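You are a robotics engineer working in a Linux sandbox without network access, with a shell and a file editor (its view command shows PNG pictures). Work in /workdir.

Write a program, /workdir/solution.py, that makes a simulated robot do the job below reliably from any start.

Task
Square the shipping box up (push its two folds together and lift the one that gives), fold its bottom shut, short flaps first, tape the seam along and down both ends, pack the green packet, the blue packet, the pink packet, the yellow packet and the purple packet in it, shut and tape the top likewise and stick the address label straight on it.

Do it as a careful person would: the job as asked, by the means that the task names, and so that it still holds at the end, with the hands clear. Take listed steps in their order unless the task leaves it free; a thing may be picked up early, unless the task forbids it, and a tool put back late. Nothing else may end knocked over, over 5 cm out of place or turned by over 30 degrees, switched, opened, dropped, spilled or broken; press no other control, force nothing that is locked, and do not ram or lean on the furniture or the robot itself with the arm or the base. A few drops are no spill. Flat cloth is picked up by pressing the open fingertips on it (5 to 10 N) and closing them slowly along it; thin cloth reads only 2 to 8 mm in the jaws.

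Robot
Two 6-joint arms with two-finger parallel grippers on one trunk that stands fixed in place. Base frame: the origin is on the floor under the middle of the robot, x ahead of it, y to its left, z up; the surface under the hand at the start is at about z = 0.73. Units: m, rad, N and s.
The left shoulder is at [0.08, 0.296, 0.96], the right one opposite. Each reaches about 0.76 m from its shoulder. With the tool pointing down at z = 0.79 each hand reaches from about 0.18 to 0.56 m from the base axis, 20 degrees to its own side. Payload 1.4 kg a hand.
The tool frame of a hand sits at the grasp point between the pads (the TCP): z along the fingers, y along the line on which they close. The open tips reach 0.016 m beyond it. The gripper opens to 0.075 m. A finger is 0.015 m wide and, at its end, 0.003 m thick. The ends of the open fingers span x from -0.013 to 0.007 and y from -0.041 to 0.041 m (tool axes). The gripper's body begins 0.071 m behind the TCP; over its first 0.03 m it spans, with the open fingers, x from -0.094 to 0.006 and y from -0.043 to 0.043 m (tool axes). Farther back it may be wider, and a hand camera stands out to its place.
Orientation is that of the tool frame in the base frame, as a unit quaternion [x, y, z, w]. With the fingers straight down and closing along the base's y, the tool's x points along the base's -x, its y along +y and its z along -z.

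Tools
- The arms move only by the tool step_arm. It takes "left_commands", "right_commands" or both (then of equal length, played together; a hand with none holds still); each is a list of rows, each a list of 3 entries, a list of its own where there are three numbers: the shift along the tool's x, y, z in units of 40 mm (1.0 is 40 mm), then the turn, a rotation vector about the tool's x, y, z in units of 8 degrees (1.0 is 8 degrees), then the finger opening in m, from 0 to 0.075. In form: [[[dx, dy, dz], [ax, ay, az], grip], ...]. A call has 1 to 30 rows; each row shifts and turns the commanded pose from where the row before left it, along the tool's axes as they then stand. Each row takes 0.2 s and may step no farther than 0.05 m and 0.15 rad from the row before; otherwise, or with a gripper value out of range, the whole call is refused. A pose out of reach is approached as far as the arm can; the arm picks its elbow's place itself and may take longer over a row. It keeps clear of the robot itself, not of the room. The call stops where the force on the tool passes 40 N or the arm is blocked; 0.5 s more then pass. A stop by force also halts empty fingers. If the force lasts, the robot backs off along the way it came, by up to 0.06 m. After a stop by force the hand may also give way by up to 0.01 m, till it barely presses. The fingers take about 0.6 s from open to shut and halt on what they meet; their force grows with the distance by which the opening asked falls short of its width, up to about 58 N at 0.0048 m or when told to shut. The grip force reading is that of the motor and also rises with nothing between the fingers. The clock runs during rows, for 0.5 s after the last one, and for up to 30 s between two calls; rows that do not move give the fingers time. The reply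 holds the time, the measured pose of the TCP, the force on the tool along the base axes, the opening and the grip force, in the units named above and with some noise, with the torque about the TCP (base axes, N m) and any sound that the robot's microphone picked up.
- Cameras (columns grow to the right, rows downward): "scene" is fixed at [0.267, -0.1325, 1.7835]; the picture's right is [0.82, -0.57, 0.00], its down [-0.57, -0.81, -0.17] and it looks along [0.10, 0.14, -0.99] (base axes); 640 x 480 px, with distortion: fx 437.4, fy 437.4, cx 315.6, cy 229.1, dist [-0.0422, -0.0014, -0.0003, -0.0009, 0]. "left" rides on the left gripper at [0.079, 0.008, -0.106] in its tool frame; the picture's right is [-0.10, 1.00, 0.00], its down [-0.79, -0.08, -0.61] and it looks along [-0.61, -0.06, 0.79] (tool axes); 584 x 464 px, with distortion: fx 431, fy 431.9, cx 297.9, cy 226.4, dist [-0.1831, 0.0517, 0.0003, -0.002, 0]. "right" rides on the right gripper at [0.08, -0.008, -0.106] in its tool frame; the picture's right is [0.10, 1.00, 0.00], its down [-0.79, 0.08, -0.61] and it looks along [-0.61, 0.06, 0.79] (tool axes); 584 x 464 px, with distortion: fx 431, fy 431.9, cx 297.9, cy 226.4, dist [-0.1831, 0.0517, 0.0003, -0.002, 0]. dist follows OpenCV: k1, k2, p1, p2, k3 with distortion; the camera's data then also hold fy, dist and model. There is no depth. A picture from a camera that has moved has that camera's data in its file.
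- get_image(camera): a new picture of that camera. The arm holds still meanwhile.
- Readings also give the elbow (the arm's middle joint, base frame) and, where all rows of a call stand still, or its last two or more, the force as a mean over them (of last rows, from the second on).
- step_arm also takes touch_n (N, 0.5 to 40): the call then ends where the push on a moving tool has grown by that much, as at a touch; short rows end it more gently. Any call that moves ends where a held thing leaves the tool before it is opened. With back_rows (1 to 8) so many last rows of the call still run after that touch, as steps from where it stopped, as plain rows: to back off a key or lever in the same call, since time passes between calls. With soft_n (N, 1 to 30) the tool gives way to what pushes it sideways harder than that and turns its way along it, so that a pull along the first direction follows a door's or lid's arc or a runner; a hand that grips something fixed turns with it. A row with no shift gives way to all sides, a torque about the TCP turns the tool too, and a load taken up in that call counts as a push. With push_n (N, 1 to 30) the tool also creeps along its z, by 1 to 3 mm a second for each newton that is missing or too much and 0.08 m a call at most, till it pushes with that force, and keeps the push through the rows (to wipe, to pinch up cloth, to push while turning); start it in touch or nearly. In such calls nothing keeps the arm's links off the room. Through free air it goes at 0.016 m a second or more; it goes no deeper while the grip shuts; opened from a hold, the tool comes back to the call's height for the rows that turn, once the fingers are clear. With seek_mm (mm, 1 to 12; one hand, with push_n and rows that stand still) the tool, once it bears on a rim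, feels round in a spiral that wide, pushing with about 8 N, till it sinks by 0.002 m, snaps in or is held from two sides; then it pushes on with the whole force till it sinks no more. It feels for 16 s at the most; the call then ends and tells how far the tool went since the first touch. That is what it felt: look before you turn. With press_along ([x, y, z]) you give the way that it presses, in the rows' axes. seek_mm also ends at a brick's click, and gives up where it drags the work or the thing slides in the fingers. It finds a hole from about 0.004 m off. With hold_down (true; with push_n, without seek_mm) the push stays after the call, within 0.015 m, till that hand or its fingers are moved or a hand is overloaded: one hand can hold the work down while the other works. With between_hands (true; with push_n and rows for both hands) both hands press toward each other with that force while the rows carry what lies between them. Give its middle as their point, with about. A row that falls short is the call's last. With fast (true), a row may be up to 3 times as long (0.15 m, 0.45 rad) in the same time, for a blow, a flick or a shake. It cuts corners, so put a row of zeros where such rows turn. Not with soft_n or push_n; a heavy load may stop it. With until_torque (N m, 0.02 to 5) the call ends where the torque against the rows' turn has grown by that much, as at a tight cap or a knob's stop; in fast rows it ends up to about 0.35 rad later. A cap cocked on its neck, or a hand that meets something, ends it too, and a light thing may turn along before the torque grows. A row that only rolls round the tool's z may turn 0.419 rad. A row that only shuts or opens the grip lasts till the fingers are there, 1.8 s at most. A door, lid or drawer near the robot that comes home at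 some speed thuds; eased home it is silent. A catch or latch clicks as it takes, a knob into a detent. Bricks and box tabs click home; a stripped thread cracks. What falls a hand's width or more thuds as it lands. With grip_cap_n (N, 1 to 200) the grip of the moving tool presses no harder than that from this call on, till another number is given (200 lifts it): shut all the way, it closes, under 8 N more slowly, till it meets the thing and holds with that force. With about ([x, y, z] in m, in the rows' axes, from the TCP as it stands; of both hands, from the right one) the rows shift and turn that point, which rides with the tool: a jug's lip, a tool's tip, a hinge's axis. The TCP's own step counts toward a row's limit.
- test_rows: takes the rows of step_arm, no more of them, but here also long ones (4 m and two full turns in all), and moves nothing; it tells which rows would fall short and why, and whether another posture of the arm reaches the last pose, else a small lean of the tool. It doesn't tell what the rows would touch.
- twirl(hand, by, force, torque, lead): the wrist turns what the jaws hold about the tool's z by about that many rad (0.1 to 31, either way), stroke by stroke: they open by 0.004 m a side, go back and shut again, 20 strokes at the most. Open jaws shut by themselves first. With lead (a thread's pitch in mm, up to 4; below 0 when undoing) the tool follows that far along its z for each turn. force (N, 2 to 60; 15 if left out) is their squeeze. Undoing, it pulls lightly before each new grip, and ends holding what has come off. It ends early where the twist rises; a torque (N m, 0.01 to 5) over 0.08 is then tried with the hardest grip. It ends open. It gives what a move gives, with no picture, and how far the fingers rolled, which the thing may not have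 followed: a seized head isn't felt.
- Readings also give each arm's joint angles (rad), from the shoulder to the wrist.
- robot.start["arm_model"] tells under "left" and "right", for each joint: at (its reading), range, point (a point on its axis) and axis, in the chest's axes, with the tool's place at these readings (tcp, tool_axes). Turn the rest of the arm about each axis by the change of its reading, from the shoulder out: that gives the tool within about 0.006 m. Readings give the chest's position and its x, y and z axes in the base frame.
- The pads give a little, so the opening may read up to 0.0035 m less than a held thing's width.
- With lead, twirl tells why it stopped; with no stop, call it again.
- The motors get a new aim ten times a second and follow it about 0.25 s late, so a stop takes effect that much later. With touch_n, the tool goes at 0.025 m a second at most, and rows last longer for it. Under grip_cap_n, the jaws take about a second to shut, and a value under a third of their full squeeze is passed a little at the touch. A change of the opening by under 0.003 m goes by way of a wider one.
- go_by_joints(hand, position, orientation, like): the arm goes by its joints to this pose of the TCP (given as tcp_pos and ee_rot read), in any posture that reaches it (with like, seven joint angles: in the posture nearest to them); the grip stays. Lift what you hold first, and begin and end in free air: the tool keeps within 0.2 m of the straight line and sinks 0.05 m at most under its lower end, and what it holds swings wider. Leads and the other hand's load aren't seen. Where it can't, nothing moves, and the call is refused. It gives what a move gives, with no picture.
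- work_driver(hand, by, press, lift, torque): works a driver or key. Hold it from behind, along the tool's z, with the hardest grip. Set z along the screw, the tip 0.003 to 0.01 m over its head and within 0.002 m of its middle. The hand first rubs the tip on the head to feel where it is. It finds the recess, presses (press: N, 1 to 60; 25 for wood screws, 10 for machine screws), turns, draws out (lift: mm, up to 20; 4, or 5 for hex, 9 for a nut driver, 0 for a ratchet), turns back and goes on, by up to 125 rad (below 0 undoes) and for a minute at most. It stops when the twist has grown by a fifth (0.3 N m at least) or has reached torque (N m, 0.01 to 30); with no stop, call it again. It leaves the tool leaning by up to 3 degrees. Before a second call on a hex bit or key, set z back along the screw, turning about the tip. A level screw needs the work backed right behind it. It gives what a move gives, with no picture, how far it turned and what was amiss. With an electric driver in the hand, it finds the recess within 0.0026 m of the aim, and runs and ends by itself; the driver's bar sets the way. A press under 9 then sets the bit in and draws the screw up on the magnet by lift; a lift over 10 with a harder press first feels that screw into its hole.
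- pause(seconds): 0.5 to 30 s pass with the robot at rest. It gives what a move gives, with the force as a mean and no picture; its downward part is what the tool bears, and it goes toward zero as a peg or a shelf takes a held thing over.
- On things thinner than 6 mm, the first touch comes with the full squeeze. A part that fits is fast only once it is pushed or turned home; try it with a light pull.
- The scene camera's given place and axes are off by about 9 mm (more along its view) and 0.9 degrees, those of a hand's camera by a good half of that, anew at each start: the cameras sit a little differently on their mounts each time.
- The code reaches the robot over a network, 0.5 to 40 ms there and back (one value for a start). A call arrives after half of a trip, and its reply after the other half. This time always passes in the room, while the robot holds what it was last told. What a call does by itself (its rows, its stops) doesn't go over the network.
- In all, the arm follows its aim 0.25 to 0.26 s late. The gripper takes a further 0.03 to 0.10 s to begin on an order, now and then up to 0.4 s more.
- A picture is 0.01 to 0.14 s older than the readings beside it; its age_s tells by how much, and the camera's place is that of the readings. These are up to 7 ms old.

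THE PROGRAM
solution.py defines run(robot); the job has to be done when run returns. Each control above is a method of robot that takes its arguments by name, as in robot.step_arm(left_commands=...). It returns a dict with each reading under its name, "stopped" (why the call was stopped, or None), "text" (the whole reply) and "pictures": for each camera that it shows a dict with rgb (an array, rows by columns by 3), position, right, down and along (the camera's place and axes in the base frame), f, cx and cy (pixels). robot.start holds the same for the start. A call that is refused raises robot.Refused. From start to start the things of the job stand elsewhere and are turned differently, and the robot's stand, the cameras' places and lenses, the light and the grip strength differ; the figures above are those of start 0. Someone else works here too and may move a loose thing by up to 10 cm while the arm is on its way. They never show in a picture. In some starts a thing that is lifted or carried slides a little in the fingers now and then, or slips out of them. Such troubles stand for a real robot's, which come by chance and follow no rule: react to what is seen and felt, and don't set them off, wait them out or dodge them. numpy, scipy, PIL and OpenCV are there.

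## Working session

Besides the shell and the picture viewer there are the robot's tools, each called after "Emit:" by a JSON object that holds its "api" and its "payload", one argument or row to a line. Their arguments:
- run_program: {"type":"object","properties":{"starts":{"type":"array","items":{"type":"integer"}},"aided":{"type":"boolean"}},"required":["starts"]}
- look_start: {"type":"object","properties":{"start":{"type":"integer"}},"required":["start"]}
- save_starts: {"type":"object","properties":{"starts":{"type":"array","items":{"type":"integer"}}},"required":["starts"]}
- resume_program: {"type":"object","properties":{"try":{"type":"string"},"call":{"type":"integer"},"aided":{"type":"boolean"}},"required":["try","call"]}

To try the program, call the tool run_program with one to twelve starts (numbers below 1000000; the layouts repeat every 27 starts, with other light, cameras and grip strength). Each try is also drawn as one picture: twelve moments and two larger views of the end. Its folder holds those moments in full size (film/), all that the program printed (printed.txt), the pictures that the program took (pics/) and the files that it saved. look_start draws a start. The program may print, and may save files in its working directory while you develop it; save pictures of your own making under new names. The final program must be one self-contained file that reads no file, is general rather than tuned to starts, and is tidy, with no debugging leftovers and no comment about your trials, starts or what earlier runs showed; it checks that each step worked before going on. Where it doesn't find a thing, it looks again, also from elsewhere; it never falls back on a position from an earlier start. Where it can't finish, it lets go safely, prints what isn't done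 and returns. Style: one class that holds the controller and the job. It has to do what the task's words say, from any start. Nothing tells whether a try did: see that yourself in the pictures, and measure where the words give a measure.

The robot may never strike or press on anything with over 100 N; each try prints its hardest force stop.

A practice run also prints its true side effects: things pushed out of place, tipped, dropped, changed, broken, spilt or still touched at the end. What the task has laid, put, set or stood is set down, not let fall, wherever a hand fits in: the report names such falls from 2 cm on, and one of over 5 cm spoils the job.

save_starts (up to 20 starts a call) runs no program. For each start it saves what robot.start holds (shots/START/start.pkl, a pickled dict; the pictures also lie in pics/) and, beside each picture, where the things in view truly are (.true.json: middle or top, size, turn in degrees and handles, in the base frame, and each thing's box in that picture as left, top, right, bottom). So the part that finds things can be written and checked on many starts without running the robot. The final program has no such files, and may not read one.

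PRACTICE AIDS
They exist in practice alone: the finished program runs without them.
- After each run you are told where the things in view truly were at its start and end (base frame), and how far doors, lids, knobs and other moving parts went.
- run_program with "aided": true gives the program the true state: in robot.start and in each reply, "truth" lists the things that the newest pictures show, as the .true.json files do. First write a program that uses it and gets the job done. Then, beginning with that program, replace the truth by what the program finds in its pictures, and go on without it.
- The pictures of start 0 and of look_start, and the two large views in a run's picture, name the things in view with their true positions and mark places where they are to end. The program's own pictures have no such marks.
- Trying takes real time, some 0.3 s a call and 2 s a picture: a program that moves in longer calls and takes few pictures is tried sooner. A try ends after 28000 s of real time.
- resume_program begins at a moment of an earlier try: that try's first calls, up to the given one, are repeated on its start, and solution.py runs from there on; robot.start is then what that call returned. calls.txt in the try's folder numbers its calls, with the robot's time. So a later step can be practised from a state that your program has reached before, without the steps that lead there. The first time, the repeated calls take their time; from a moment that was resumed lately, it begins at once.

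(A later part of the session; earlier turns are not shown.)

```bash
cd /workdir; cat src/35_see* src/40_box* src/42_find*
```

```text
    # ---------------------------------------------------------------- finding outlines

    @staticmethod
    def sample(image, pixels):
        pixels = pixels.astype(np.float32)
        return cv2.remap(image, pixels[..., 0], pixels[..., 1], cv2.INTER_LINEAR)

    def plan(self, view, image, height):
        """An image of a view as it falls on a level plane."""
        return self.sample(image, self.project(view, np.stack(np.broadcast_arrays(PLAN_X[:, None], PLAN_Y, height), -1)))

    @staticmethod
    def colours(view):
        """For each pixel the logarithms of red and of blue over green, and of blue."""
        if "colours" not in view:
            logs = np.log(cv2.GaussianBlur(view["rgb"].astype(np.float32), (0, 0), 0.7) + 5)
            view["colours"] = np.dstack([logs[..., ::2] - logs[..., 1:2], logs[..., 2]])
        return view["colours"]

    def table_grey(self, views):
        """The commonest greyish colour on the table in a camera's views."""
        middle = (np.abs(PLAN_X - 0.5) < 0.22)[:, None] & (np.abs(PLAN_Y - 0.17) < 0.42)
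        seen = np.vstack([self.plan(view, self.colours(view), TABLE)[middle & (self.plan(view, view["clear"], TABLE) == 255)]
                          for view in views])
        grey = np.array([0.05, -0.02])
        for radius in (0.15, 0.1, 0.06, 0.04):
            grey = np.median(seen[np.linalg.norm(seen[:, :2] - grey[:2], axis=1) < radius], 0)
        return grey.astype(np.float32)

    def likeness(self, view, name):
        """How much each pixel looks like a thing, from 0 to 1."""
        colours = self.colours(view) - self.grey[view["name"]]
        if name == "label":
            return np.clip(0.35 + colours[..., 2] / 0.8, 0, 1)
        size = np.hypot(*HUES[name])
        u, v = np.float32(HUES[name] / size)
        along, off = colours[..., 0] * u + colours[..., 1] * v, np.abs(colours[..., 0] * v - colours[..., 1] * u)
        return np.float32(np.clip(1.5 * along / size - 0.5, 0, 1) * np.clip(2 - off / (0.02 + 0.17 * np.abs(along)), 0, 1))

    @staticmethod
    def cover(view, blocks, height):
        """The cells of a plan that blocks cover in a view."""
        cells, eye = np.zeros((len(PLAN_X), len(PLAN_Y)), np.uint8), view["place"]
        for centre, rot, half in blocks:
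            corners = centre + (CORNERS * half) @ rot.T - eye
            flat = eye + corners * (height - eye[2]) / np.minimum(corners[:, 2:], -0.01)
            polygon = np.round((flat[:, 1::-1] - [PLAN_Y[0], PLAN_X[0]]) / CELL * 8).astype(np.int32)
            cv2.fillConvexPoly(cells, cv2.convexHull(polygon), 1, shift=3)
        return cells

    def in_sight(self, view, hiders, height):
        """The cells of a plan that neither the robot nor anything higher hides."""
        higher = [block for block in hiders if block[0][2] + np.abs(block[1][2]) @ block[2] > height + 0.01]
        return np.float32((self.plan(view, view["clear"], height) == 255) & (self.cover(view, higher, height) == 0))

    def search(self, name, view, shape, guess, turns, reach, hiders):
        """Where near a guess (x, y, yaw) a shape best covers the thing's colour: the score, the share in sight and the place."""
        height = np.mean([centre[2] for centre, _, _ in shape(*guess)])
        known = self.in_sight(view, hiders, height)
        seen = self.plan(view, self.likeness(view, name), height) * known
        for turns, reach, doubt in ((turns, reach, 0.0), (np.arange(-9, 10, 3), 0.03, 0.004)):
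            found = []
            near = (np.hypot(PLAN_X[:, None] - guess[0], PLAN_Y - guess[1]) <= reach).astype(np.uint8)
            row, column = int((guess[0] - PLAN_X[0]) / CELL), int((guess[1] - PLAN_Y[0]) / CELL)
            for turned in turns:
                inside = self.cover(view, shape(guess[0], guess[1], guess[2] + turned), height)
                ring = cv2.dilate(inside, np.ones((7, 7), np.uint8)) - inside
                ring[row, column] |= 1 - inside[row, column]
                left, top, width, depth = cv2.boundingRect(inside + ring)
                window = np.s_[top:top + depth, left:left + width]
                total = partial(cv2.filter2D, ddepth=-1, anchor=(column - left, row - top), borderType=cv2.BORDER_CONSTANT)
                scores = total(seen - 0.35 * known, kernel=np.float32(inside[window])) - total(seen, kernel=np.float32(ring[window]))
                _, score, _, (k, i) = cv2.minMaxLoc(scores, near)
                found.append((score / (0.65 * inside.sum() + 1) - doubt * abs(turned),
                              (guess[0] + (i - row) * CELL, guess[1] + (k - column) * CELL, guess[2] + turned)))
            score, guess = max(found)
        inside = self.cover(view, shape(*guess), height)
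        return score, (known * inside).sum() / max(inside.sum(), 1), np.array(guess)

    @staticmethod
    def first_hit(eye, points, blocks):
        """How far along the way from the eye to each point the nearest block begins; infinite where there is none."""
        centres, rots, halves = blocks
        start, way = (eye - centres)[:, None] @ rots, (points - eye) @ rots + 1e-12
        ends = np.array([(sign * halves[:, None] - start) / way for sign in (1, -1)])
        enter, leave = ends.min(0).max(-1), ends.max(0).min(-1)
        return np.where((enter < leave) & (leave > 0), enter, np.inf).min(0)

    @staticmethod
    def edge_points(blocks, spacing=0.007):
        """Points along the edges of blocks, and the edges' directions."""
        points, directions = [], []
        for centre, rot, half in blocks:
            for axis in range(3):
                count = int(2 * half[axis] / spacing + 0.5)
                shares = np.eye(3)[axis] * ((2 * np.arange(count) + 1) / max(count, 1))[:, None]
                points.append(centre + ((CORNERS[CORNERS[:, axis] < 0, None] + shares) * half).reshape(-1, 3) @ rot.T)
                directions.append(np.tile(rot[:, axis], (4 * count, 1)))
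        return np.vstack(points), np.vstack(directions)

    def find_edges(self, name, view, points, directions, blocks, hiders, reach):
        """Of the points on the outline in a view: their indices, the outward directions, and how far out the true edge lies."""
        eye, sides = view["place"], cross(directions, points - view["place"])
        sides /= np.linalg.norm(sides, axis=1)[:, None]
        covered = [np.isfinite(self.first_hit(eye, points + sides * offset, blocks)) for offset in (-0.0002, 0.0002)]
        sides *= np.where(covered[0], 1, -1)[:, None]
        index = np.flatnonzero(covered[0] != covered[1])
        step = np.linalg.norm(points.mean(0) - eye) / self.lens[view["name"]][0][0, 0] / 2
        offsets = step * np.arange(-int(reach / step) - 7, int(reach / step) + 8)
        if len(index):
            index = index[np.isinf(self.first_hit(eye, points[index] + sides[index] * 0.004, blocks))]
        if len(index):
            index = index[(self.first_hit(eye, points[index], hiders) > 0.99) & (
                self.sample(view["clear"], self.project(view, points[index, None] + sides[index, None] * offsets[::4, None])) == 255).all(1)]
        if not len(index):
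            return index, sides[index], np.zeros(0), np.zeros(0)
        pixels = self.project(view, points[index, None] + sides[index, None] * offsets[:, None])
        sums = np.cumsum(self.sample(self.likeness(view, name), pixels), 1)
        within = (sums[:, 5:-5] - sums[:, :-10]) / 5
        drop = np.maximum(within - (sums[:, 10:] - sums[:, 5:-5]) / 5, 0)
        rgb = self.sample(view["rgb"].astype(np.float32), pixels)
        slope = np.linalg.norm(rgb[:, 7:-3] - rgb[:, 4:-6], axis=2)
        merit = (drop + 0.1 * within) * slope * np.exp(-0.5 * (offsets[5:-5] / reach) ** 2)
        best, rows = np.clip(merit.argmax(1), 1, merit.shape[1] - 2), np.arange(len(index))
        before, peak, after = (slope[rows, best + k] for k in (-1, 0, 1))
        nudge = np.clip((after - before) / np.maximum(2 * (2 * peak - before - after), 1e-3), -1, 1)
        weights = np.maximum(np.clip(4 * drop[rows, best] - 0.6, 0, 1), 0.5 * within[rows, best] * (peak > 25))
        return index, sides[index], offsets[best + 5] + step * (0.5 + nudge), weights

    def fit(self, name, views, shape, guess, spread, hiders):
        """Adjust the values of a shape till its outline lies on the thing's edges. Returns them and the share that does."""
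        values, spread = np.array(guess, float), np.array(spread, float)
        for reach in (0.016, 0.011, 0.007, 0.005, 0.004):
            blocks = shape(*values)
            points, directions = self.edge_points(blocks)
            moves = np.stack([self.edge_points(shape(*values + step))[0] - points for step in np.diag(spread) / 100], -1) * 100
            index, sides, offsets, weights = (np.concatenate(part) for part in zip(
                *[self.find_edges(name, view, points, directions, stack(blocks), stack(hiders), reach) for view in views]))
            jac, step = np.einsum("ni,nik->nk", sides, moves[index]), np.zeros(len(values))
            for scale in np.array([1.0, 0.6, 0.4, 0.3, 0.3]) * reach:
                trust = weights / (1 + ((offsets - jac @ step) / scale) ** 2) ** 2 / 0.003 ** 2
                step = np.linalg.solve(jac.T * trust @ jac + np.eye(len(step)), jac.T * trust @ offsets + (guess - values) / spread)
            values = values + step * spread
        return values, (weights * (np.abs(offsets - jac @ step) < 0.0025)).sum() / max(len(index), 20)

    # ---------------------------------------------------------------- the box's shape

    @staticmethod
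    def panels(box):
        """Blocks of the four walls, the bottom's flaps and the top's. Axes: along the crease, away from it, outward."""
        lean = np.array([-np.cos(np.radians(box.skew)), np.sin(np.radians(box.skew)), 0])
        side = np.array([lean[1], -lean[0], 0])
        along, outward = np.array([lean, -lean, X, -X]), np.array([side, -side, -Y, Y])
        middle = np.array([X * LENGTH, -X * LENGTH, -lean * WIDTH, lean * WIDTH]) / 2 + outward * CARD / 2
        span = np.array([WIDTH, WIDTH, LENGTH, LENGTH]) / 2
        blocks = [(middle[i], np.column_stack([along[i], Z, outward[i]]), (span[i], HALF_HEIGHT[i], CARD / 2)) for i in range(4)]
        for end, up in enumerate((-Z, Z)):
            for i, angle in enumerate(np.radians(box.flaps[end])):
                away, face = up * np.cos(angle) - outward[i] * np.sin(angle), outward[i] * np.cos(angle) + up * np.sin(angle)
                blocks.append((middle[i] + up * HALF_HEIGHT[i] + away * FLAP / 2, np.column_stack([along[i], away, face]),
                               (span[i] - 0.003, FLAP / 2, CARD / 2)))
        return [(box.centre + box.rot @ centre, box.rot @ rot, np.array(half)) for centre, rot, half in blocks]

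    def set_on_table(self, box, lift=0.0):
        """The same box with its lowest corner on the table, or so far above it."""
        lowest = min(centre[2] - np.abs(rot[2]) @ half for centre, rot, half in self.panels(box))
        return box._replace(centre=box.centre + Z * (TABLE + lift - lowest))

    def lying_box(self, x, y, yaw, skew=2):
        """The open box on its front wall, with its bottom toward the robot."""
        return self.set_on_table(Box(np.array([x, y, 0.0]), about(Z, yaw) @ np.column_stack([Y, Z, X]), skew, np.zeros((2, 4))))

    def slid(self, x, y, swing, shares=(0, 0.25, 0.5, 0.75, 1)):
        """States of the box as it slides to a place, swinging round."""
        box = self.box
        return [box._replace(centre=box.centre + ([x, y, box.centre[2]] - box.centre) * share, rot=about(Z, swing * share) @ box.rot)
                for share in shares]

    def side_for(self, hand, pair):
        """Of two facing walls or flaps, the one on that hand's side."""
        return max(pair, key=lambda index: SIDE[hand] * self.panels(self.box)[index][0][1])

    def upper_end(self):
        return int(self.box.rot[2, 2] > 0)

    def upper_flap(self, box, index):
        return self.panels(box)[4 + 4 * self.upper_end() + index]

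    def flap_angle(self, pair):
        return self.box.flaps[self.upper_end(), pair[0]]

    def with_flaps(self, pair, angle):
        """The box with a pair of its upper flaps at an angle."""
        flaps = self.box.flaps.copy()
        flaps[self.upper_end(), pair] = angle
        return self.box._replace(flaps=flaps)

    def seam(self):
        """The middle of the box's upper face, and axes along the seam (away and to the left), across it and up."""
        along = self.box.rot[:, 0] * np.sign(self.box.rot[:, 0] @ [1, 1, 0])
        return self.box.centre + Z * (HALF_HEIGHT[2] + CARD / 2), about(Z, heading(along))

    def inside(self, along, across, height):
        middle, frame = self.seam()
        return np.r_[middle[:2], FLOOR] + frame @ [along, across, height]

    # ---------------------------------------------------------------- finding the things

    def get_bearings(self):
        """Calibrate the arms and the cameras, and find the box, the table's edge and the things on it."""
        self.fixed, self.box, self.things = list(FIXED), None, {}
        views, points = self.calibrate()
        self.grey = {name: self.table_grey([view for view in views if view["name"] == name]) for name in self.lens}
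        rot, shift = self.level(views)
        self.shift_frame(rot, shift, views)
        self.fixed.append(self.find_leaflet(points @ rot.T + shift))
        for name in ("label", "gun", *PACKETS):
            anywhere = np.array([PLAN_X.mean(), PLAN_Y.mean(), HEIGHTS[name]]), UPRIGHT
            found = self.locate(name, views[:1], anywhere, 1.0)
            found = self.locate(name, views, found.pose, 0.01, 1) if found.sure else self.locate(name, views, anywhere, 1.0)
            self.check(found.sure, "the %s isn't in sight" % NAMES[name])
            self.things[name] = found.pose
        self.gun_home, self.edge = self.things["gun"], self.find_table_edge(views[0])
        self.fixed.append((np.array([self.edge - 0.23, 0.77, 0.5]), UPRIGHT, np.array([0.2, 0.3, 0.47])))  # furniture beside the robot

    def level(self, views):
        """Find the flat box, and tilt the frame till the box lies level on the table. Returns the turn and the shift."""
        score, _, guess = self.search("box", views[0], lambda *values: self.panels(self.lying_box(*values)),
                                      (PLAN_X.mean(), PLAN_Y.mean(), 0), range(-45, 46, 10), 0.4, self.fixed)
        box = self.lying_box(*guess)
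        values, share = self.fit("box", views, lambda *values: self.panels(box._replace(
            centre=box.centre + values[:3], rot=turn(values[3:]) @ box.rot)), np.zeros(6), [0.02] * 3 + [0.05] * 3, self.fixed)
        self.check(score > 0.5 and share > 0.5, "the flat box isn't in sight")
        rot = turn(values[3:] * [-1, -1, 0])
        self.box = self.lying_box(*guess[:2] + values[:2], guess[2] + np.degrees(values[5]))
        return rot, self.box.centre - rot @ (box.centre + values[:3])

    def find_leaflet(self, points):
        """The leaflet that leans behind the work, as a wide wall through the features on it."""
        points, best = points[(points[:, 0] > self.box.centre[0] + 0.15) & (points[:, 2] > TABLE + 0.04) & (points[:, 1] > -0.12)], []
        for _ in range(300 * (len(points) > 8)):
            a, b, c = points[self.random.choice(len(points), 3, replace=False)]
            normal = unit(cross(b - a, c - a) + 1e-9)
            on = points[np.abs((points - a) @ normal) < 0.004]
            if abs(normal[0]) > 0.6 and len(on) > len(best):
                best = on
        self.check(len(best) >= 8, "the leaflet isn't in sight")
        normal = np.linalg.svd(best - best.mean(0))[2][2]
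        rot = axes(Z - normal * normal[2], Y - normal * normal[1])
        foot = best.mean(0) - rot[:, 2] * (best[:, 2].mean() - TABLE) / rot[2, 2]
        return foot + rot @ [0.003, 0, 0.17], rot, np.array([0.003, 0.33, 0.17])

    def find_table_edge(self, view):
        """How far ahead the table begins: the farthest long line with something darker on its near side."""
        known = self.in_sight(view, self.solids(), TABLE) * (self.cover(view, self.panels(self.box), TABLE) == 0)
        bright, columns = self.plan(view, self.colours(view)[..., 2], TABLE), np.flatnonzero(np.abs(PLAN_Y - 0.2) < 0.38)
        steps = np.where(np.minimum(known[3:], known[:-3]) > 0, np.minimum(bright[3:] - bright[:-3], 0.3), 0.0)
        lines = [(steps[np.round(row + slope * (columns - columns.mean())).astype(int), columns].mean(), PLAN_X[row + 2])
                 for row in range(15, int((self.box.centre[0] - PLAN_X[0]) / CELL)) for slope in np.linspace(-0.07, 0.07, 15)]
        return max([x for strength, x in lines if strength > max(0.06, 0.9 * max(lines)[0])], default=0.2)

    def locate(self, name, views, expected, reach, searched=None):
        """Search some of the views within reach of an expected pose, or state of the box, and fit the outline in all."""
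        hiders, most = self.solids(but=[name]), {"box": 30, "gun": 180}.get(name, 90) * (reach > 0.02)
        spread = [0.01, 0.01, 8, 8][:4 if name == "box" and not expected.flaps.any() and expected.skew > 20 else 3]

        def pose(x, y, yaw, skewed=0.0):
            centre, rot = np.array([x, y, expected[0][2]]), about(Z, yaw) @ expected[1]
            return self.set_on_table(Box(centre, rot, expected.skew + skewed, expected.flaps)) if name == "box" else (centre, rot)

        def shape(*values):
            return self.panels(pose(*values)) if name == "box" else placed(OUTLINES[name], *pose(*values))

        score, seen, place = max((self.search(name, view, shape, (*expected[0][:2], 0), range(-most, most + 1, 12), reach, hiders)
                                  for view in views[:searched]), key=lambda found: found[0] + 0.3 * found[1])
        values, share = self.fit(name, views, shape, [*place, 0][:len(spread)], spread, hiders)
        merit = score / max(seen, 0.25) + 2 * share
        return Sighting(seen > 0.25 and score > 0.05 * seen and share > 0.5 and merit > 1.35, merit, seen, pose(*values))

    def pose_of(self, name):
        return self.box if name == "box" else self.things[name]

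    def follow(self, name, views, tolerance):
        """Look for a thing where it is expected, then all round. Notes its pose if that is off by more than a tolerance.

        Returns the share of it that is in sight, and whether it has moved or gone.
        """
        states = [self.box, *self.maybe] if name == "box" else [self.things[name]]
        dropped = states if name == "box" else [(np.r_[states[0][0][:2], HEIGHTS[name]], states[0][1])]
        for guesses, reach in ((states, 0.01), (dropped, 0.15 if name == "box" else 0.5)):
            found = max((self.locate(name, views, guess, reach) for guess in guesses), key=lambda found: found[:2])
            if found.sure or found.seen < 0.5 and name not in self.lost:
                break
            self.lost.add(name)
        if not found.sure:
            return 0.0, name in self.lost
        self.lost.discard(name)
        turned = np.linalg.norm(turn_of(found.pose[1] @ states[0][1].T))
        off = np.linalg.norm(found.pose[0] - states[0][0]) + turned * (0.1 if name in ("box", "gun") else 0.03)
        if off > (0.012 if found.seen < 0.6 and (tolerance or name != "box") else tolerance):
            if name == "box":
                self.box = found.pose
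            else:
                self.things[name] = found.pose
        return found.seen, bool(off > 0.025)

    def survey(self, name, views, tolerance):
        """Follow a thing in some views and the others in the first. Returns its share in sight, and which have moved."""
        seen, moved = self.follow(name, views, tolerance)
        others = [other for other in ("box", *self.things) if other != name and other not in self.holding.values()]
        return seen, [name] * moved + [other for other in others if self.follow(other, views[:1], 0.007)[1] and other not in self.lost]

    def take_stock(self, name="box"):
        """Bring the poses up to date. Till the wanted thing is well in sight, the arms make way and then look for themselves."""
        for count, hand in enumerate((None, None) + self.free_hands() * 3):
            if count == 1:
                self.park()
            around = self.pose_of(name)[0] + self.random.normal(0, 0.012 * count, 3) * [1, 1, 0]
            views = [self.look("scene")] + (self.peek(hand, around) if hand else [])
            if self.survey(name, views, 0.0)[0] > (0.6 if count == 0 else 0.3):
                self.maybe = []
                return
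        raise Setback("the %s isn't in sight" % NAMES[name])

    def confirm(self, name, hand):
        """See that things are where they were; a small one is also looked at from the hand that goes for it."""
        views = [self.look(camera) for camera in (["scene"] if name == "box" else ["scene", hand])]
        moved = self.survey(name, views, 0.004 if name == "box" else 0.0)[1]
        self.check(not moved, "not where it was: " + ", ".join(moved))

    def peek(self, hand, point, nearest=0.22):
        """A picture of a point from a hand, if it finds a place from which the point shows above its fingers."""
        self.park(OTHER[hand])
        scene, (eye, lens), other = self.blocks(), self.mount[hand], self.body(OTHER[hand], self.goal[OTHER[hand]])
        ahead = heading(point - ARM_ROOT * [1, SIDE[hand], 1])

        def judge(floor, yaw, pitch, roll, distance):
            sight = about(Z, yaw) @ about(Y, 90 + pitch) @ about(Z, roll)
            place, tool = point - sight[:, 2] * distance, sight @ about(X, -13) @ lens.T
            hidden = self.first_hit(place, (point + 0.1 * (place - point))[None], scene)[0] < 1
            score, route, path = self.rate(hand, [Way(place - tool @ eye, tool, self.grip[hand])], [scene], [other], floor)
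            return score - hidden, route, path

        choice = self.best_of(judge, [ahead - 45, 35, -180, nearest], [ahead + 45, 85, 180, nearest + 0.15], enough=1.4)
        if choice.score < 0.7:
            return []
        self.travel(hand, choice.path[0])
        return [self.look(hand)]

    def park(self, *hands):
        """Move some hands, or both, out of the way, unless they are holding the flaps."""
        for hand in sorted(set(hands or HANDS) & set(self.free_hands()), key=lambda hand: -self.pose(hand)[0][2]):
            self.travel(hand, PARK)
```

```bash
cd /workdir; cat src/55_flaps* src/60_gun* src/65_tape*
```

```text
    # ---------------------------------------------------------------- flaps

    def fold_tracks(self, pair, onward):
        """States of the box as two facing flaps fold together, and for each hand the point of its flap and the push on it.

        The pushes cancel. They trail the flaps' turn, so that the flap that stands more upright bears the greater moment.
        """
        angles = np.maximum((0, 0, 14, 30, 48, *onward), self.flap_angle(pair))
        states, reach = [self.with_flaps(pair, angle) for angle in angles], REACH[pair[0]]
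        tracks = {hand: [] for hand in HANDS}
        for k, (state, angle) in enumerate(zip(states, angles)):
            for hand in HANDS:
                centre, rot, half = self.upper_flap(state, self.side_for(hand, pair))
                push = rot @ [0, np.interp(angle, [0, 30, 60, 100], [0.1, 0.5, 0.5, 0.0]), -1] * np.interp(angle, *CREASE) * (k > 1)
                tracks[hand].append((centre + rot @ [0, reach - FLAP / 2, 0.003 if k else 0.025], push * 2 * half[0] / reach))
        return states, tracks

    def bend(self, hand, pair):
        """How far a flap is folded, by the place of the fingertips on it."""
        centre, rot, _ = self.upper_flap(self.with_flaps(pair, 0), self.side_for(hand, pair))
        _, up, outward = (self.tips(hand) - centre) @ rot + Y * FLAP / 2
        return np.degrees(np.arctan2(-outward, up))

    def plan_fold(self, hand, pair, states, track, others):
        """A route on which the shut fingertips follow a track on their flap."""
        outward = self.panels(self.box)[self.side_for(hand, pair)][1][:, 2]
        along = cross(Z, outward)
        angles = np.array([state.flaps[self.upper_end(), pair[0]] for state in states])

        def route(spin, twist, *leans):
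            inward, sideways = np.interp(angles, [0, 92, 145], leans[:3]), np.interp(angles, [0, 92, 145], leans[3:])
            return [touch(point, about(outward, sideways[k]) @ about(along, inward[k]) @ axes(-Z, along)
                          @ about(Z, spin + twist * angles[k] / angles[-1]), 0.0, push) for k, (point, push) in enumerate(track)]

        scenes, plans = [self.blocks(state) for state in states], []
        for spin in (165, 90, 150, 0, -90):
            plans.append(self.choose(hand, route, [spin - 45, -40, 40, 10, -15, -45, -45, -30], [spin + 45, 40, 70, 60, 40, 45, 45, 30],
                                     scenes, others, first=[spin, 0, 52, 40, 18, 0, 0, 0], tries=250))
            if plans[-1].score > 0.85:
                break
        return max(plans, key=lambda plan: plan.score)

    def plan_short(self):
        """Routes for both hands; the first keeps to its own side of the box."""
        states, tracks = self.fold_tracks(SHORT, (72, 92, (92 + OVERFOLD) / 2, OVERFOLD))
        middle, frame = self.seam()
        fence = np.array([(*middle + frame @ [0.016, b, h], 0, 0) for b in np.arange(-0.08, 0.09, 0.02) for h in np.arange(0, 0.2, 0.02)])
        right = self.plan_fold("right", SHORT, states, tracks["right"], [fence] * len(states))
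        return dict(right=right, left=self.plan_fold("left", SHORT, states, tracks["left"], [self.body("right", q, 0.0) for q in right.path]))

    def fold_short(self):
        """Fold both short flaps and hold them far down inside till they stay."""
        self.take_stock()
        if self.flap_angle(SHORT) >= 90:
            return
        choices = self.bring_box([0.32, 0.04, 68], [0.41, 0.22, 100], (0.36, 0.11, 82), lambda: 1.0, self.plan_short)
        self.approach("box", **choices)
        routes, hold = {hand: choice.route for hand, choice in choices.items()}, 15 if self.flap_angle(SHORT) else 10
        self.move(0.07, **{hand: route[1:] for hand, route in routes.items()})
        bends = [self.bend(hand, SHORT) for hand in HANDS]
        bent = min(bends) > OVERFOLD - 14
        if bent:
            self.state = self.robot.pause(seconds=hold)
        self.box = self.with_flaps(SHORT, 90)._replace(skew=90) if bent else self.with_flaps(SHORT, 0.5 * min(bends))
        self.move(0.1, **{hand: [way._replace(push=np.zeros(3)) for way in route[-2:3:-1] + route[:1] * (hold > 10)]
                          for hand, route in routes.items()})
        self.check(bent, "the short flaps don't go down")
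        self.take_stock()

    def astride(self, point, slant, pitch, push=np.zeros(3), opening=0.0, tilt=0.0):
        """The right hand with its right fingertip on a point and the other, raised by a tilt, toward the far side of the seam."""
        tool = self.seam()[1] @ about(Z, slant) @ about(X, tilt) @ about(Y, 90 + pitch)
        return touch(point + tool[:, 1] * opening / 2, tool, opening, np.r_[push, cross(tool @ [0, -opening / 2, 0.015], push)])

    def plan_long(self):
        """Routes for both hands; the right one ends with its fingers spread on both flaps, clear of the tape's start.

        Fingertips stick on card, so the hand tilts to lift the one that travels as the fingers spread.
        """
        states, tracks = self.fold_tracks(LONG, (68, 90, 90, 90, 90))
        along = self.seam()[1][:, 0]
        shares = [state.flaps[self.upper_end(), LONG[0]] / 90 for state in states]
        openings, tilts = [0.0] * (len(states) - 2) + [SPREAD] * 2, [0] * (len(states) - 3) + [10, 10, 0]

        def route(shift, slant, pitch, first_slant, first_pitch):
            return [self.astride(point + along * shift, np.interp(share, [0, 1], [first_slant, slant]),
                                 np.interp(share, [0, 1], [first_pitch, pitch]), push * (1 + 0.015 * tilt), opening, tilt)
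                    for (point, push), share, opening, tilt in zip(tracks["right"], shares, openings, tilts)]

        right = self.choose("right", route, [0.0, 42, 42, 55, 10], [0.08, 54, 75, 90, 25], [self.blocks(state) for state in states],
                            [None] * (len(states) - 1) + [self.gun_sweep(slice(6))], first=[0.05, 50, 62, 65, 18], tries=400,
                            cost=np.array([1, 0.003, 0.008, 0, 0]))
        left = self.plan_fold("left", LONG, states, [(point + along * right.values[0], push) for point, push in tracks["left"]],
                              [self.body("right", q, opening) for q, opening in zip(right.path, openings)])
        return dict(right=right, left=left)

    def fold_long(self, choices):
        """Fold both long flaps and leave the right hand holding them. They catch on short flaps that have sprung back."""
        self.approach("box", **choices)
        left, right = choices["left"].route, choices["right"].route
        self.move(0.06, left=left[1:5], right=right[1:5])
        if min(self.bend(hand, LONG) for hand in HANDS) < 25:
            self.move(0.08, left=left[1::-1], right=right[1::-1])
            self.box = self.with_flaps(SHORT, 65)
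            raise Setback("the long flaps catch on the short ones")
        self.box, self.springy = self.with_flaps(LONG, 90), self.flap_angle(LONG) < 90
        self.move(0.06, left=left[5:7], right=right[5:7])
        self.check(min(self.bend(hand, LONG) for hand in HANDS) > 75, "the long flaps don't shut")
        hold = self.bear_down("right", right[-1], 13.5)
        self.move(0.06, right=[Way(*(a + (b - a) * share for a, b in zip(*right[7:9]))) for share in np.minimum(np.arange(8) / 5, 1)] + [hold])
        self.hold_down = hold
        self.back_off("left")

    # ---------------------------------------------------------------- the tape gun

    @staticmethod
    def gun_grasp(lean, backward):
        """The TCP and the tool's axes in the gun's frame."""
        return touch(HANDLE, leaning(lean, 0, 180 * backward))[:2]

    def hold_gun(self, place, tool):
        """Note that the left hand holds the gun, with its TCP and its axes so in the gun's frame."""
        ring = np.array([(np.cos(a), np.sin(a), 0) for a in np.arange(0, 6.28, 0.524)])
        outline = np.vstack([ROLL + ring * ROLL_RADIUS, [(0.1, -0.05, 0), (0.127, -0.026, 0), (-0.02, -0.035, 0)]])
        points = np.vstack([outline + Z * GUN_HEIGHT, outline - Z * GUN_HEIGHT])
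        want = np.minimum(BERTH, 0.06 * np.linalg.norm((points - ROLLER)[:, :2], axis=1))
        balls = np.vstack([np.c_[points, 0 * want, want], [(*ROLLER + Z * z, ROLLER_RADIUS, 0) for z in (-0.018, 0.018)],
                           [(u, -0.0175, 0, 0.016, 0.01) for u in (-0.14, -0.11, -0.08)]])
        balls[:, :3] = (balls[:, :3] - place) @ tool
        self.gun_hold, self.holding["left"], self.cargo["left"] = (place, tool), "gun", balls
        self.load["left"] = (GUN_MASS, (GUN_BALANCE - place) @ tool)

    def gun_way(self, place, rot, point=np.zeros(3), push=np.zeros(3)):
        """The waypoint that brings a point of the held gun to a place, pushing there."""
        arm = rot @ (point - self.gun_hold[0])
        return Way(place - arm, rot @ self.gun_hold[1], 0.0, np.r_[push, cross(arm, push)])

    def gun_pose(self):
        place, tool = self.pose("left")
        rot = tool @ self.gun_hold[1].T
        return place - rot @ self.gun_hold[0], rot

    def plan_grasps(self, *grasps, floor=-np.inf):
        """The route through grasps of the gun, each from above; they are given as its pose, a lean and whether it is backward."""
        route = [Way(centre + rot @ place + Z * height, rot @ tool, 0.05)
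                 for (centre, rot), *grasp in grasps for place, tool in [self.gun_grasp(*grasp)] for height in (0.07, 0.0)]
        return self.rate("left", route, [self.blocks(but=["gun"])] * len(route), None, floor)

    def take_gun(self, choice):
        """Grasp the gun by its handle and lift it."""
        self.approach("gun", left=choice)
        centre, rot = self.things["gun"]
        self.move(0.08, left=choice.route[1])
        self.fingers(5, left=0.0)
        self.check(0.015 < self.state["left_finger_gap"] < 0.028, "the fingers have missed the gun's handle")
        place, tool = self.pose("left")
        place, tool = rot.T @ (place - centre), rot.T @ tool
        self.hold_gun(np.array([place[0], HANDLE[1], place[2]]), axes(tool[:, 2] * [1, 0, 1], Y * tool[1, 1]))
        self.move(0.05, left=self.gun_way(centre + Z * 0.06, rot))

    def lay_gun(self, centre, rot):
        self.travel("left", self.posture("left", *self.gun_way(centre + Z * 0.07, rot)[:2]), speed=0.15)
        self.move(0.06, left=self.gun_way(centre + Z * 0.016, rot))
        self.move(0.02, left=self.gun_way(centre - Z * 0.002, rot))
        centre, rot = self.gun_pose()
        self.things["gun"] = np.r_[centre[:2], HEIGHTS["gun"]], about(Z, heading(rot[:, 0]))
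        self.let_go("left")
        self.fingers(2, left=0.0)
        self.fingers(4, left=0.05)
        place, tool = self.target("left")
        self.move(0.08, left=Way(place + Z * 0.07, tool))

    def gun_reach(self, pose):
        """How well the hand can grasp the gun if it lies so."""
        return max(self.plan_grasps((pose, lean, backward))[0] for backward, leans in LEANS.items() for lean in np.linspace(*leans, 4))

    def ready_grasp(self):
        return Choice(*self.plan_grasps((self.things["gun"], BACKWARD_LEAN, True)), None)

    def stow_gun(self, left_of):
        """See that the gun lies to the left of a line and, if that can be, so that the hand can take it backward for taping."""
        def outline(pose):
            return self.edge_points(placed(SOLIDS["gun"], *pose), 0.025)[0]

        def pose(x, y, yaw):
            centre, rot = np.array([x, 0.0, HEIGHTS["gun"]]), about(Z, yaw)
            return centre + Y * (left_of + y - outline((centre, rot))[:, 1].min()), rot

        def judge(ready, backward, floor, lean, *values):
            there = pose(*values)
            room = min(self.clearance(placed(SOLIDS["gun"], *there), ["gun"]), (outline(there)[:, 0].min() - self.edge) / BERTH)
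            score, route, path = self.plan_grasps((self.things["gun"], lean, backward), (there, lean, backward),
                                                  *[(there, BACKWARD_LEAN, True)] * ready, floor=np.inf if room < floor else floor)
            return min(score, room), route, path

        if "gun" in self.lost:
            self.take_stock("gun")
        if self.gun_reach(self.things["gun"]) < 0.4:
            self.drag("gun", self.gun_reach)
        clear = outline(self.things["gun"])[:, 1].min() > left_of - 0.025
        if clear and self.ready_grasp().score > 0.5:
            return
        for ready, backward in ((True, False), (True, True), (False, False), (False, True))[:2 if clear else 4]:
            least, most = LEANS[backward]
            choice = self.best_of(partial(judge, ready, backward), [least, 0.33, 0, -100], [most, 0.58, 0.08, 30], [20, 0.48, 0, -30], 400)
            if choice.score > 0.35:
                self.take_gun(choice)
                self.lay_gun(*pose(*choice.values[1:]))
                return
        self.check(clear, "there is no place for the gun")

    def return_gun(self):
        """Put the gun back where it lay."""
        def judge(backward, floor, lean):
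            return self.plan_grasps((self.things["gun"], lean, backward), (self.gun_home, lean, backward), floor=floor)

        for _ in range(4):
            self.take_stock("gun")
            (centre, rot), (home, home_rot) = self.things["gun"], self.gun_home
            if np.linalg.norm(centre - home) < 0.02 and np.linalg.norm(turn_of(rot @ home_rot.T)) < 0.2:
                return
            choice = max((self.best_of(partial(judge, backward), [least], [most], [20], 30) for backward, (least, most) in LEANS.items()),
                         key=lambda choice: choice.score)
            if choice.score > 0.2:
                self.take_gun(choice)
                self.lay_gun(*self.gun_home)
            else:
                self.stow_gun(self.box.centre[1] + 0.25)
        raise Setback("the gun doesn't get back to its place")

    # ---------------------------------------------------------------- taping

    def roller_way(self, along, height, tilt, normal=0.0, force=0.0):
        """The gun, nose down and tilted, with its roller on a point of the box; the surface's normal is turned from upright."""
        middle, frame = self.seam()
        outward = frame @ about(Y, normal) @ Z
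        rot = frame @ about(Z, self.veer * np.clip(along / END, 0, 1)) @ about(Y, -tilt) @ np.column_stack([-Z, -X, Y])
        return self.gun_way(middle + frame @ [along, 0, height] + outward * ROLLER_RADIUS, rot, ROLLER, -outward * force)

    def tape_route(self):
        """The gun's poses from the near wall over the top to the far wall, the cut and the way back."""
        tail = TAILS[self.upper_end()]
        return [self.roller_way(*place) for place in (
            (-END - 0.014, 0.05, 0, -90), (-END - 0.014, -tail, 0, -90), (-END, -tail, 0, -90), (-END, 0.014, 0, -90), (-END + 0.03, 0, 0),
            (-0.06, 0, 0), (0, 0, -10), (0.06, 0, -25), (0.085, 0, LAST_TILT), (END + 0.018, 0.01, LAST_TILT), (END, -tail, LAST_TILT, 90),
            (END + 0.02, -tail, CUT_TILT, 90), (END + 0.02, 0.015, CUT_TILT, 90))]

    def tape_room(self):
        """How much room the gun and its arm would have to tape the box where it stands."""
        with self.supposing(self.with_flaps([0, 1, 2, 3], 90), True):
            route = self.tape_route()
            return self.rate("left", route, [self.blocks()] * len(route))[0]

    def gun_sweep(self, part):
        """The balls that the left arm and the gun fill on a part of the taping route."""
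        with self.supposing(self.box, True):
            return np.vstack([self.body("left", self.inverse("left", *way[:2]), 0.022) for way in self.tape_route()[part]])

    def plan_hold(self):
        """A way for the right hand to hold the box down beside the gun's track."""
        middle, frame = self.seam()

        def route(along, *angles):
            return [self.astride(middle + frame @ [along, -0.062, height], *angles) for height in (0.025, 0.002)]

        return self.choose("right", route, [-0.04, 40, 30], [0.03, 110, 70], [self.blocks(self.with_flaps([0, 1, 2, 3], 90))] * 2,
                           [self.gun_sweep(slice(5, None))] * 2, first=[-0.03, 85, 35])

    def roller(self):
        """Where the roller's axle is, along the seam, across it and above it."""
        (middle, frame), (centre, rot) = self.seam(), self.gun_pose()
        return (centre + rot @ ROLLER - middle) @ frame

    def roll_tape(self, speed, *places):
        """Roll through places on the box. Returns what was heard: tape rips off the roll, and a strip ends with a snap."""
        self.sounds = []
        self.move(speed, left=[self.roller_way(*place) for place in places])
        return self.sounds

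    def tape_seam(self):
        """Roll the tape up the near wall, along the seam and down the far wall, and cut it. The right hand holds the box.

        Under pressure the roller would jump at the box's edges and leave gaps, so it is lifted round them.
        """
        tail, hold = TAILS[self.upper_end()], self.plan_hold()
        self.travel("left", self.posture("left", *self.tape_route()[0][:2]), speed=0.15)
        self.move(0.08, left=self.tape_route()[1])
        near = self.roll_tape(0.03, (-END, -tail, 0, -90), (-END, -tail, 0, -90, WALL_PRESS))
        near += self.roll_tape(0.03, (-END, -0.017, 0, -90, WALL_PRESS))
        wall = self.roller()[0] + ROLLER_RADIUS
        top = self.roll_tape(0.05, (wall, -0.017, 0, -90), (wall - 0.002, 0.014, 0, -90), (wall + 0.014, 0.002, 0))
        top += self.roll_tape(0.04, (wall + 0.014, 0, 0), (wall + 0.014, 0, 0, 0, TOP_PRESS))
        self.check(self.roller()[2] > -0.005, "the roller didn't get onto the box")
        top += self.roll_tape(0.05, (-0.06, 0, 0, 0, TOP_PRESS))
        self.check("rip" in top, "the tape doesn't take")
        self.springy, self.hold_down, level = False, None, self.roller()[2] - ROLLER_RADIUS
        place, tool = self.target("right")
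        self.move(0.12, right=[Way(place, tool), Way(place + Z * 0.02, tool), hold.route[0], self.bear_down("right", hold.route[1], 12)])
        top += self.roll_tape(0.05, (0, 0, -10, 0, TOP_PRESS), (0.06, 0, -25, 0, TOP_PRESS), (0.085, 0, LAST_TILT, 0, TOP_PRESS))
        last = END - 0.012 - (self.roller()[0] - 0.085)
        top += self.roll_tape(0.03, (last, 0, LAST_TILT, 0, TOP_PRESS))
        far = self.roll_tape(0.05, (last, level, LAST_TILT), (END + 0.018, level, LAST_TILT), (END + 0.004, level - 0.014, LAST_TILT, 90))
        far += self.roll_tape(0.04, (END, level - 0.014, LAST_TILT, 90), (END, level - 0.014, LAST_TILT, 90, WALL_PRESS))
        self.check(self.roller()[2] < level + 0.005, "the roller didn't get over the far edge")
        far += self.roll_tape(0.03, (END, -tail, LAST_TILT, 90, WALL_PRESS))
        cut = self.roll_tape(0.04, (END, -tail, CUT_TILT, 90, 2.0))
        self.move(0.08, left=self.tape_route()[-2:])
        self.move(0.12, right=hold.route[::-1])
        self.check("rip" in near and "rip" in far + cut and top.count("rip") >= 6 and "snap" not in top + far, "the tape has a gap")

    def ready_gun(self):
        self.stow_gun(self.box.centre[1] + 0.32)
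        self.check(self.ready_grasp().score > 0.2, "the gun doesn't lie ready")

    def aim_tape(self):
        """See where the box has got to under the hand that holds it, and let the gun veer as far as its reach needs."""
        views = self.peek("left", self.seam()[0] + Z * 0.005, 0.3)
        self.check(self.follow("box", views + [self.look("scene")], 0.0)[0] > 0.25, "the box isn't in sight")
        for self.veer in (0, 3, 6, 9):
            if self.tape_room() > 0.8:
                return
        if self.tape_room() < 0.3:
            self.hold_down = None
            raise Setback("the seam is out of the gun's reach")

    def seal(self):
        """Shut the long flaps of the upper end over the short ones and tape them."""
        if not self.hold_down:
            self.veer = 0
            self.fold_short()
            choices = self.bring_box([0.3, 0.03, 15], [0.47, 0.22, 50], ((0.37, 0.06, 29), (0.425, 0.08, 32))[self.upper_end()],
                                     self.tape_room, lambda: dict(self.plan_long(), hold=self.plan_hold()))
            self.ready_gun()
            self.fold_long({hand: choices[hand] for hand in ("right", "left")})
        self.aim_tape()
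        self.ready_gun()
        self.take_gun(self.ready_grasp())
        self.tape_seam()
```

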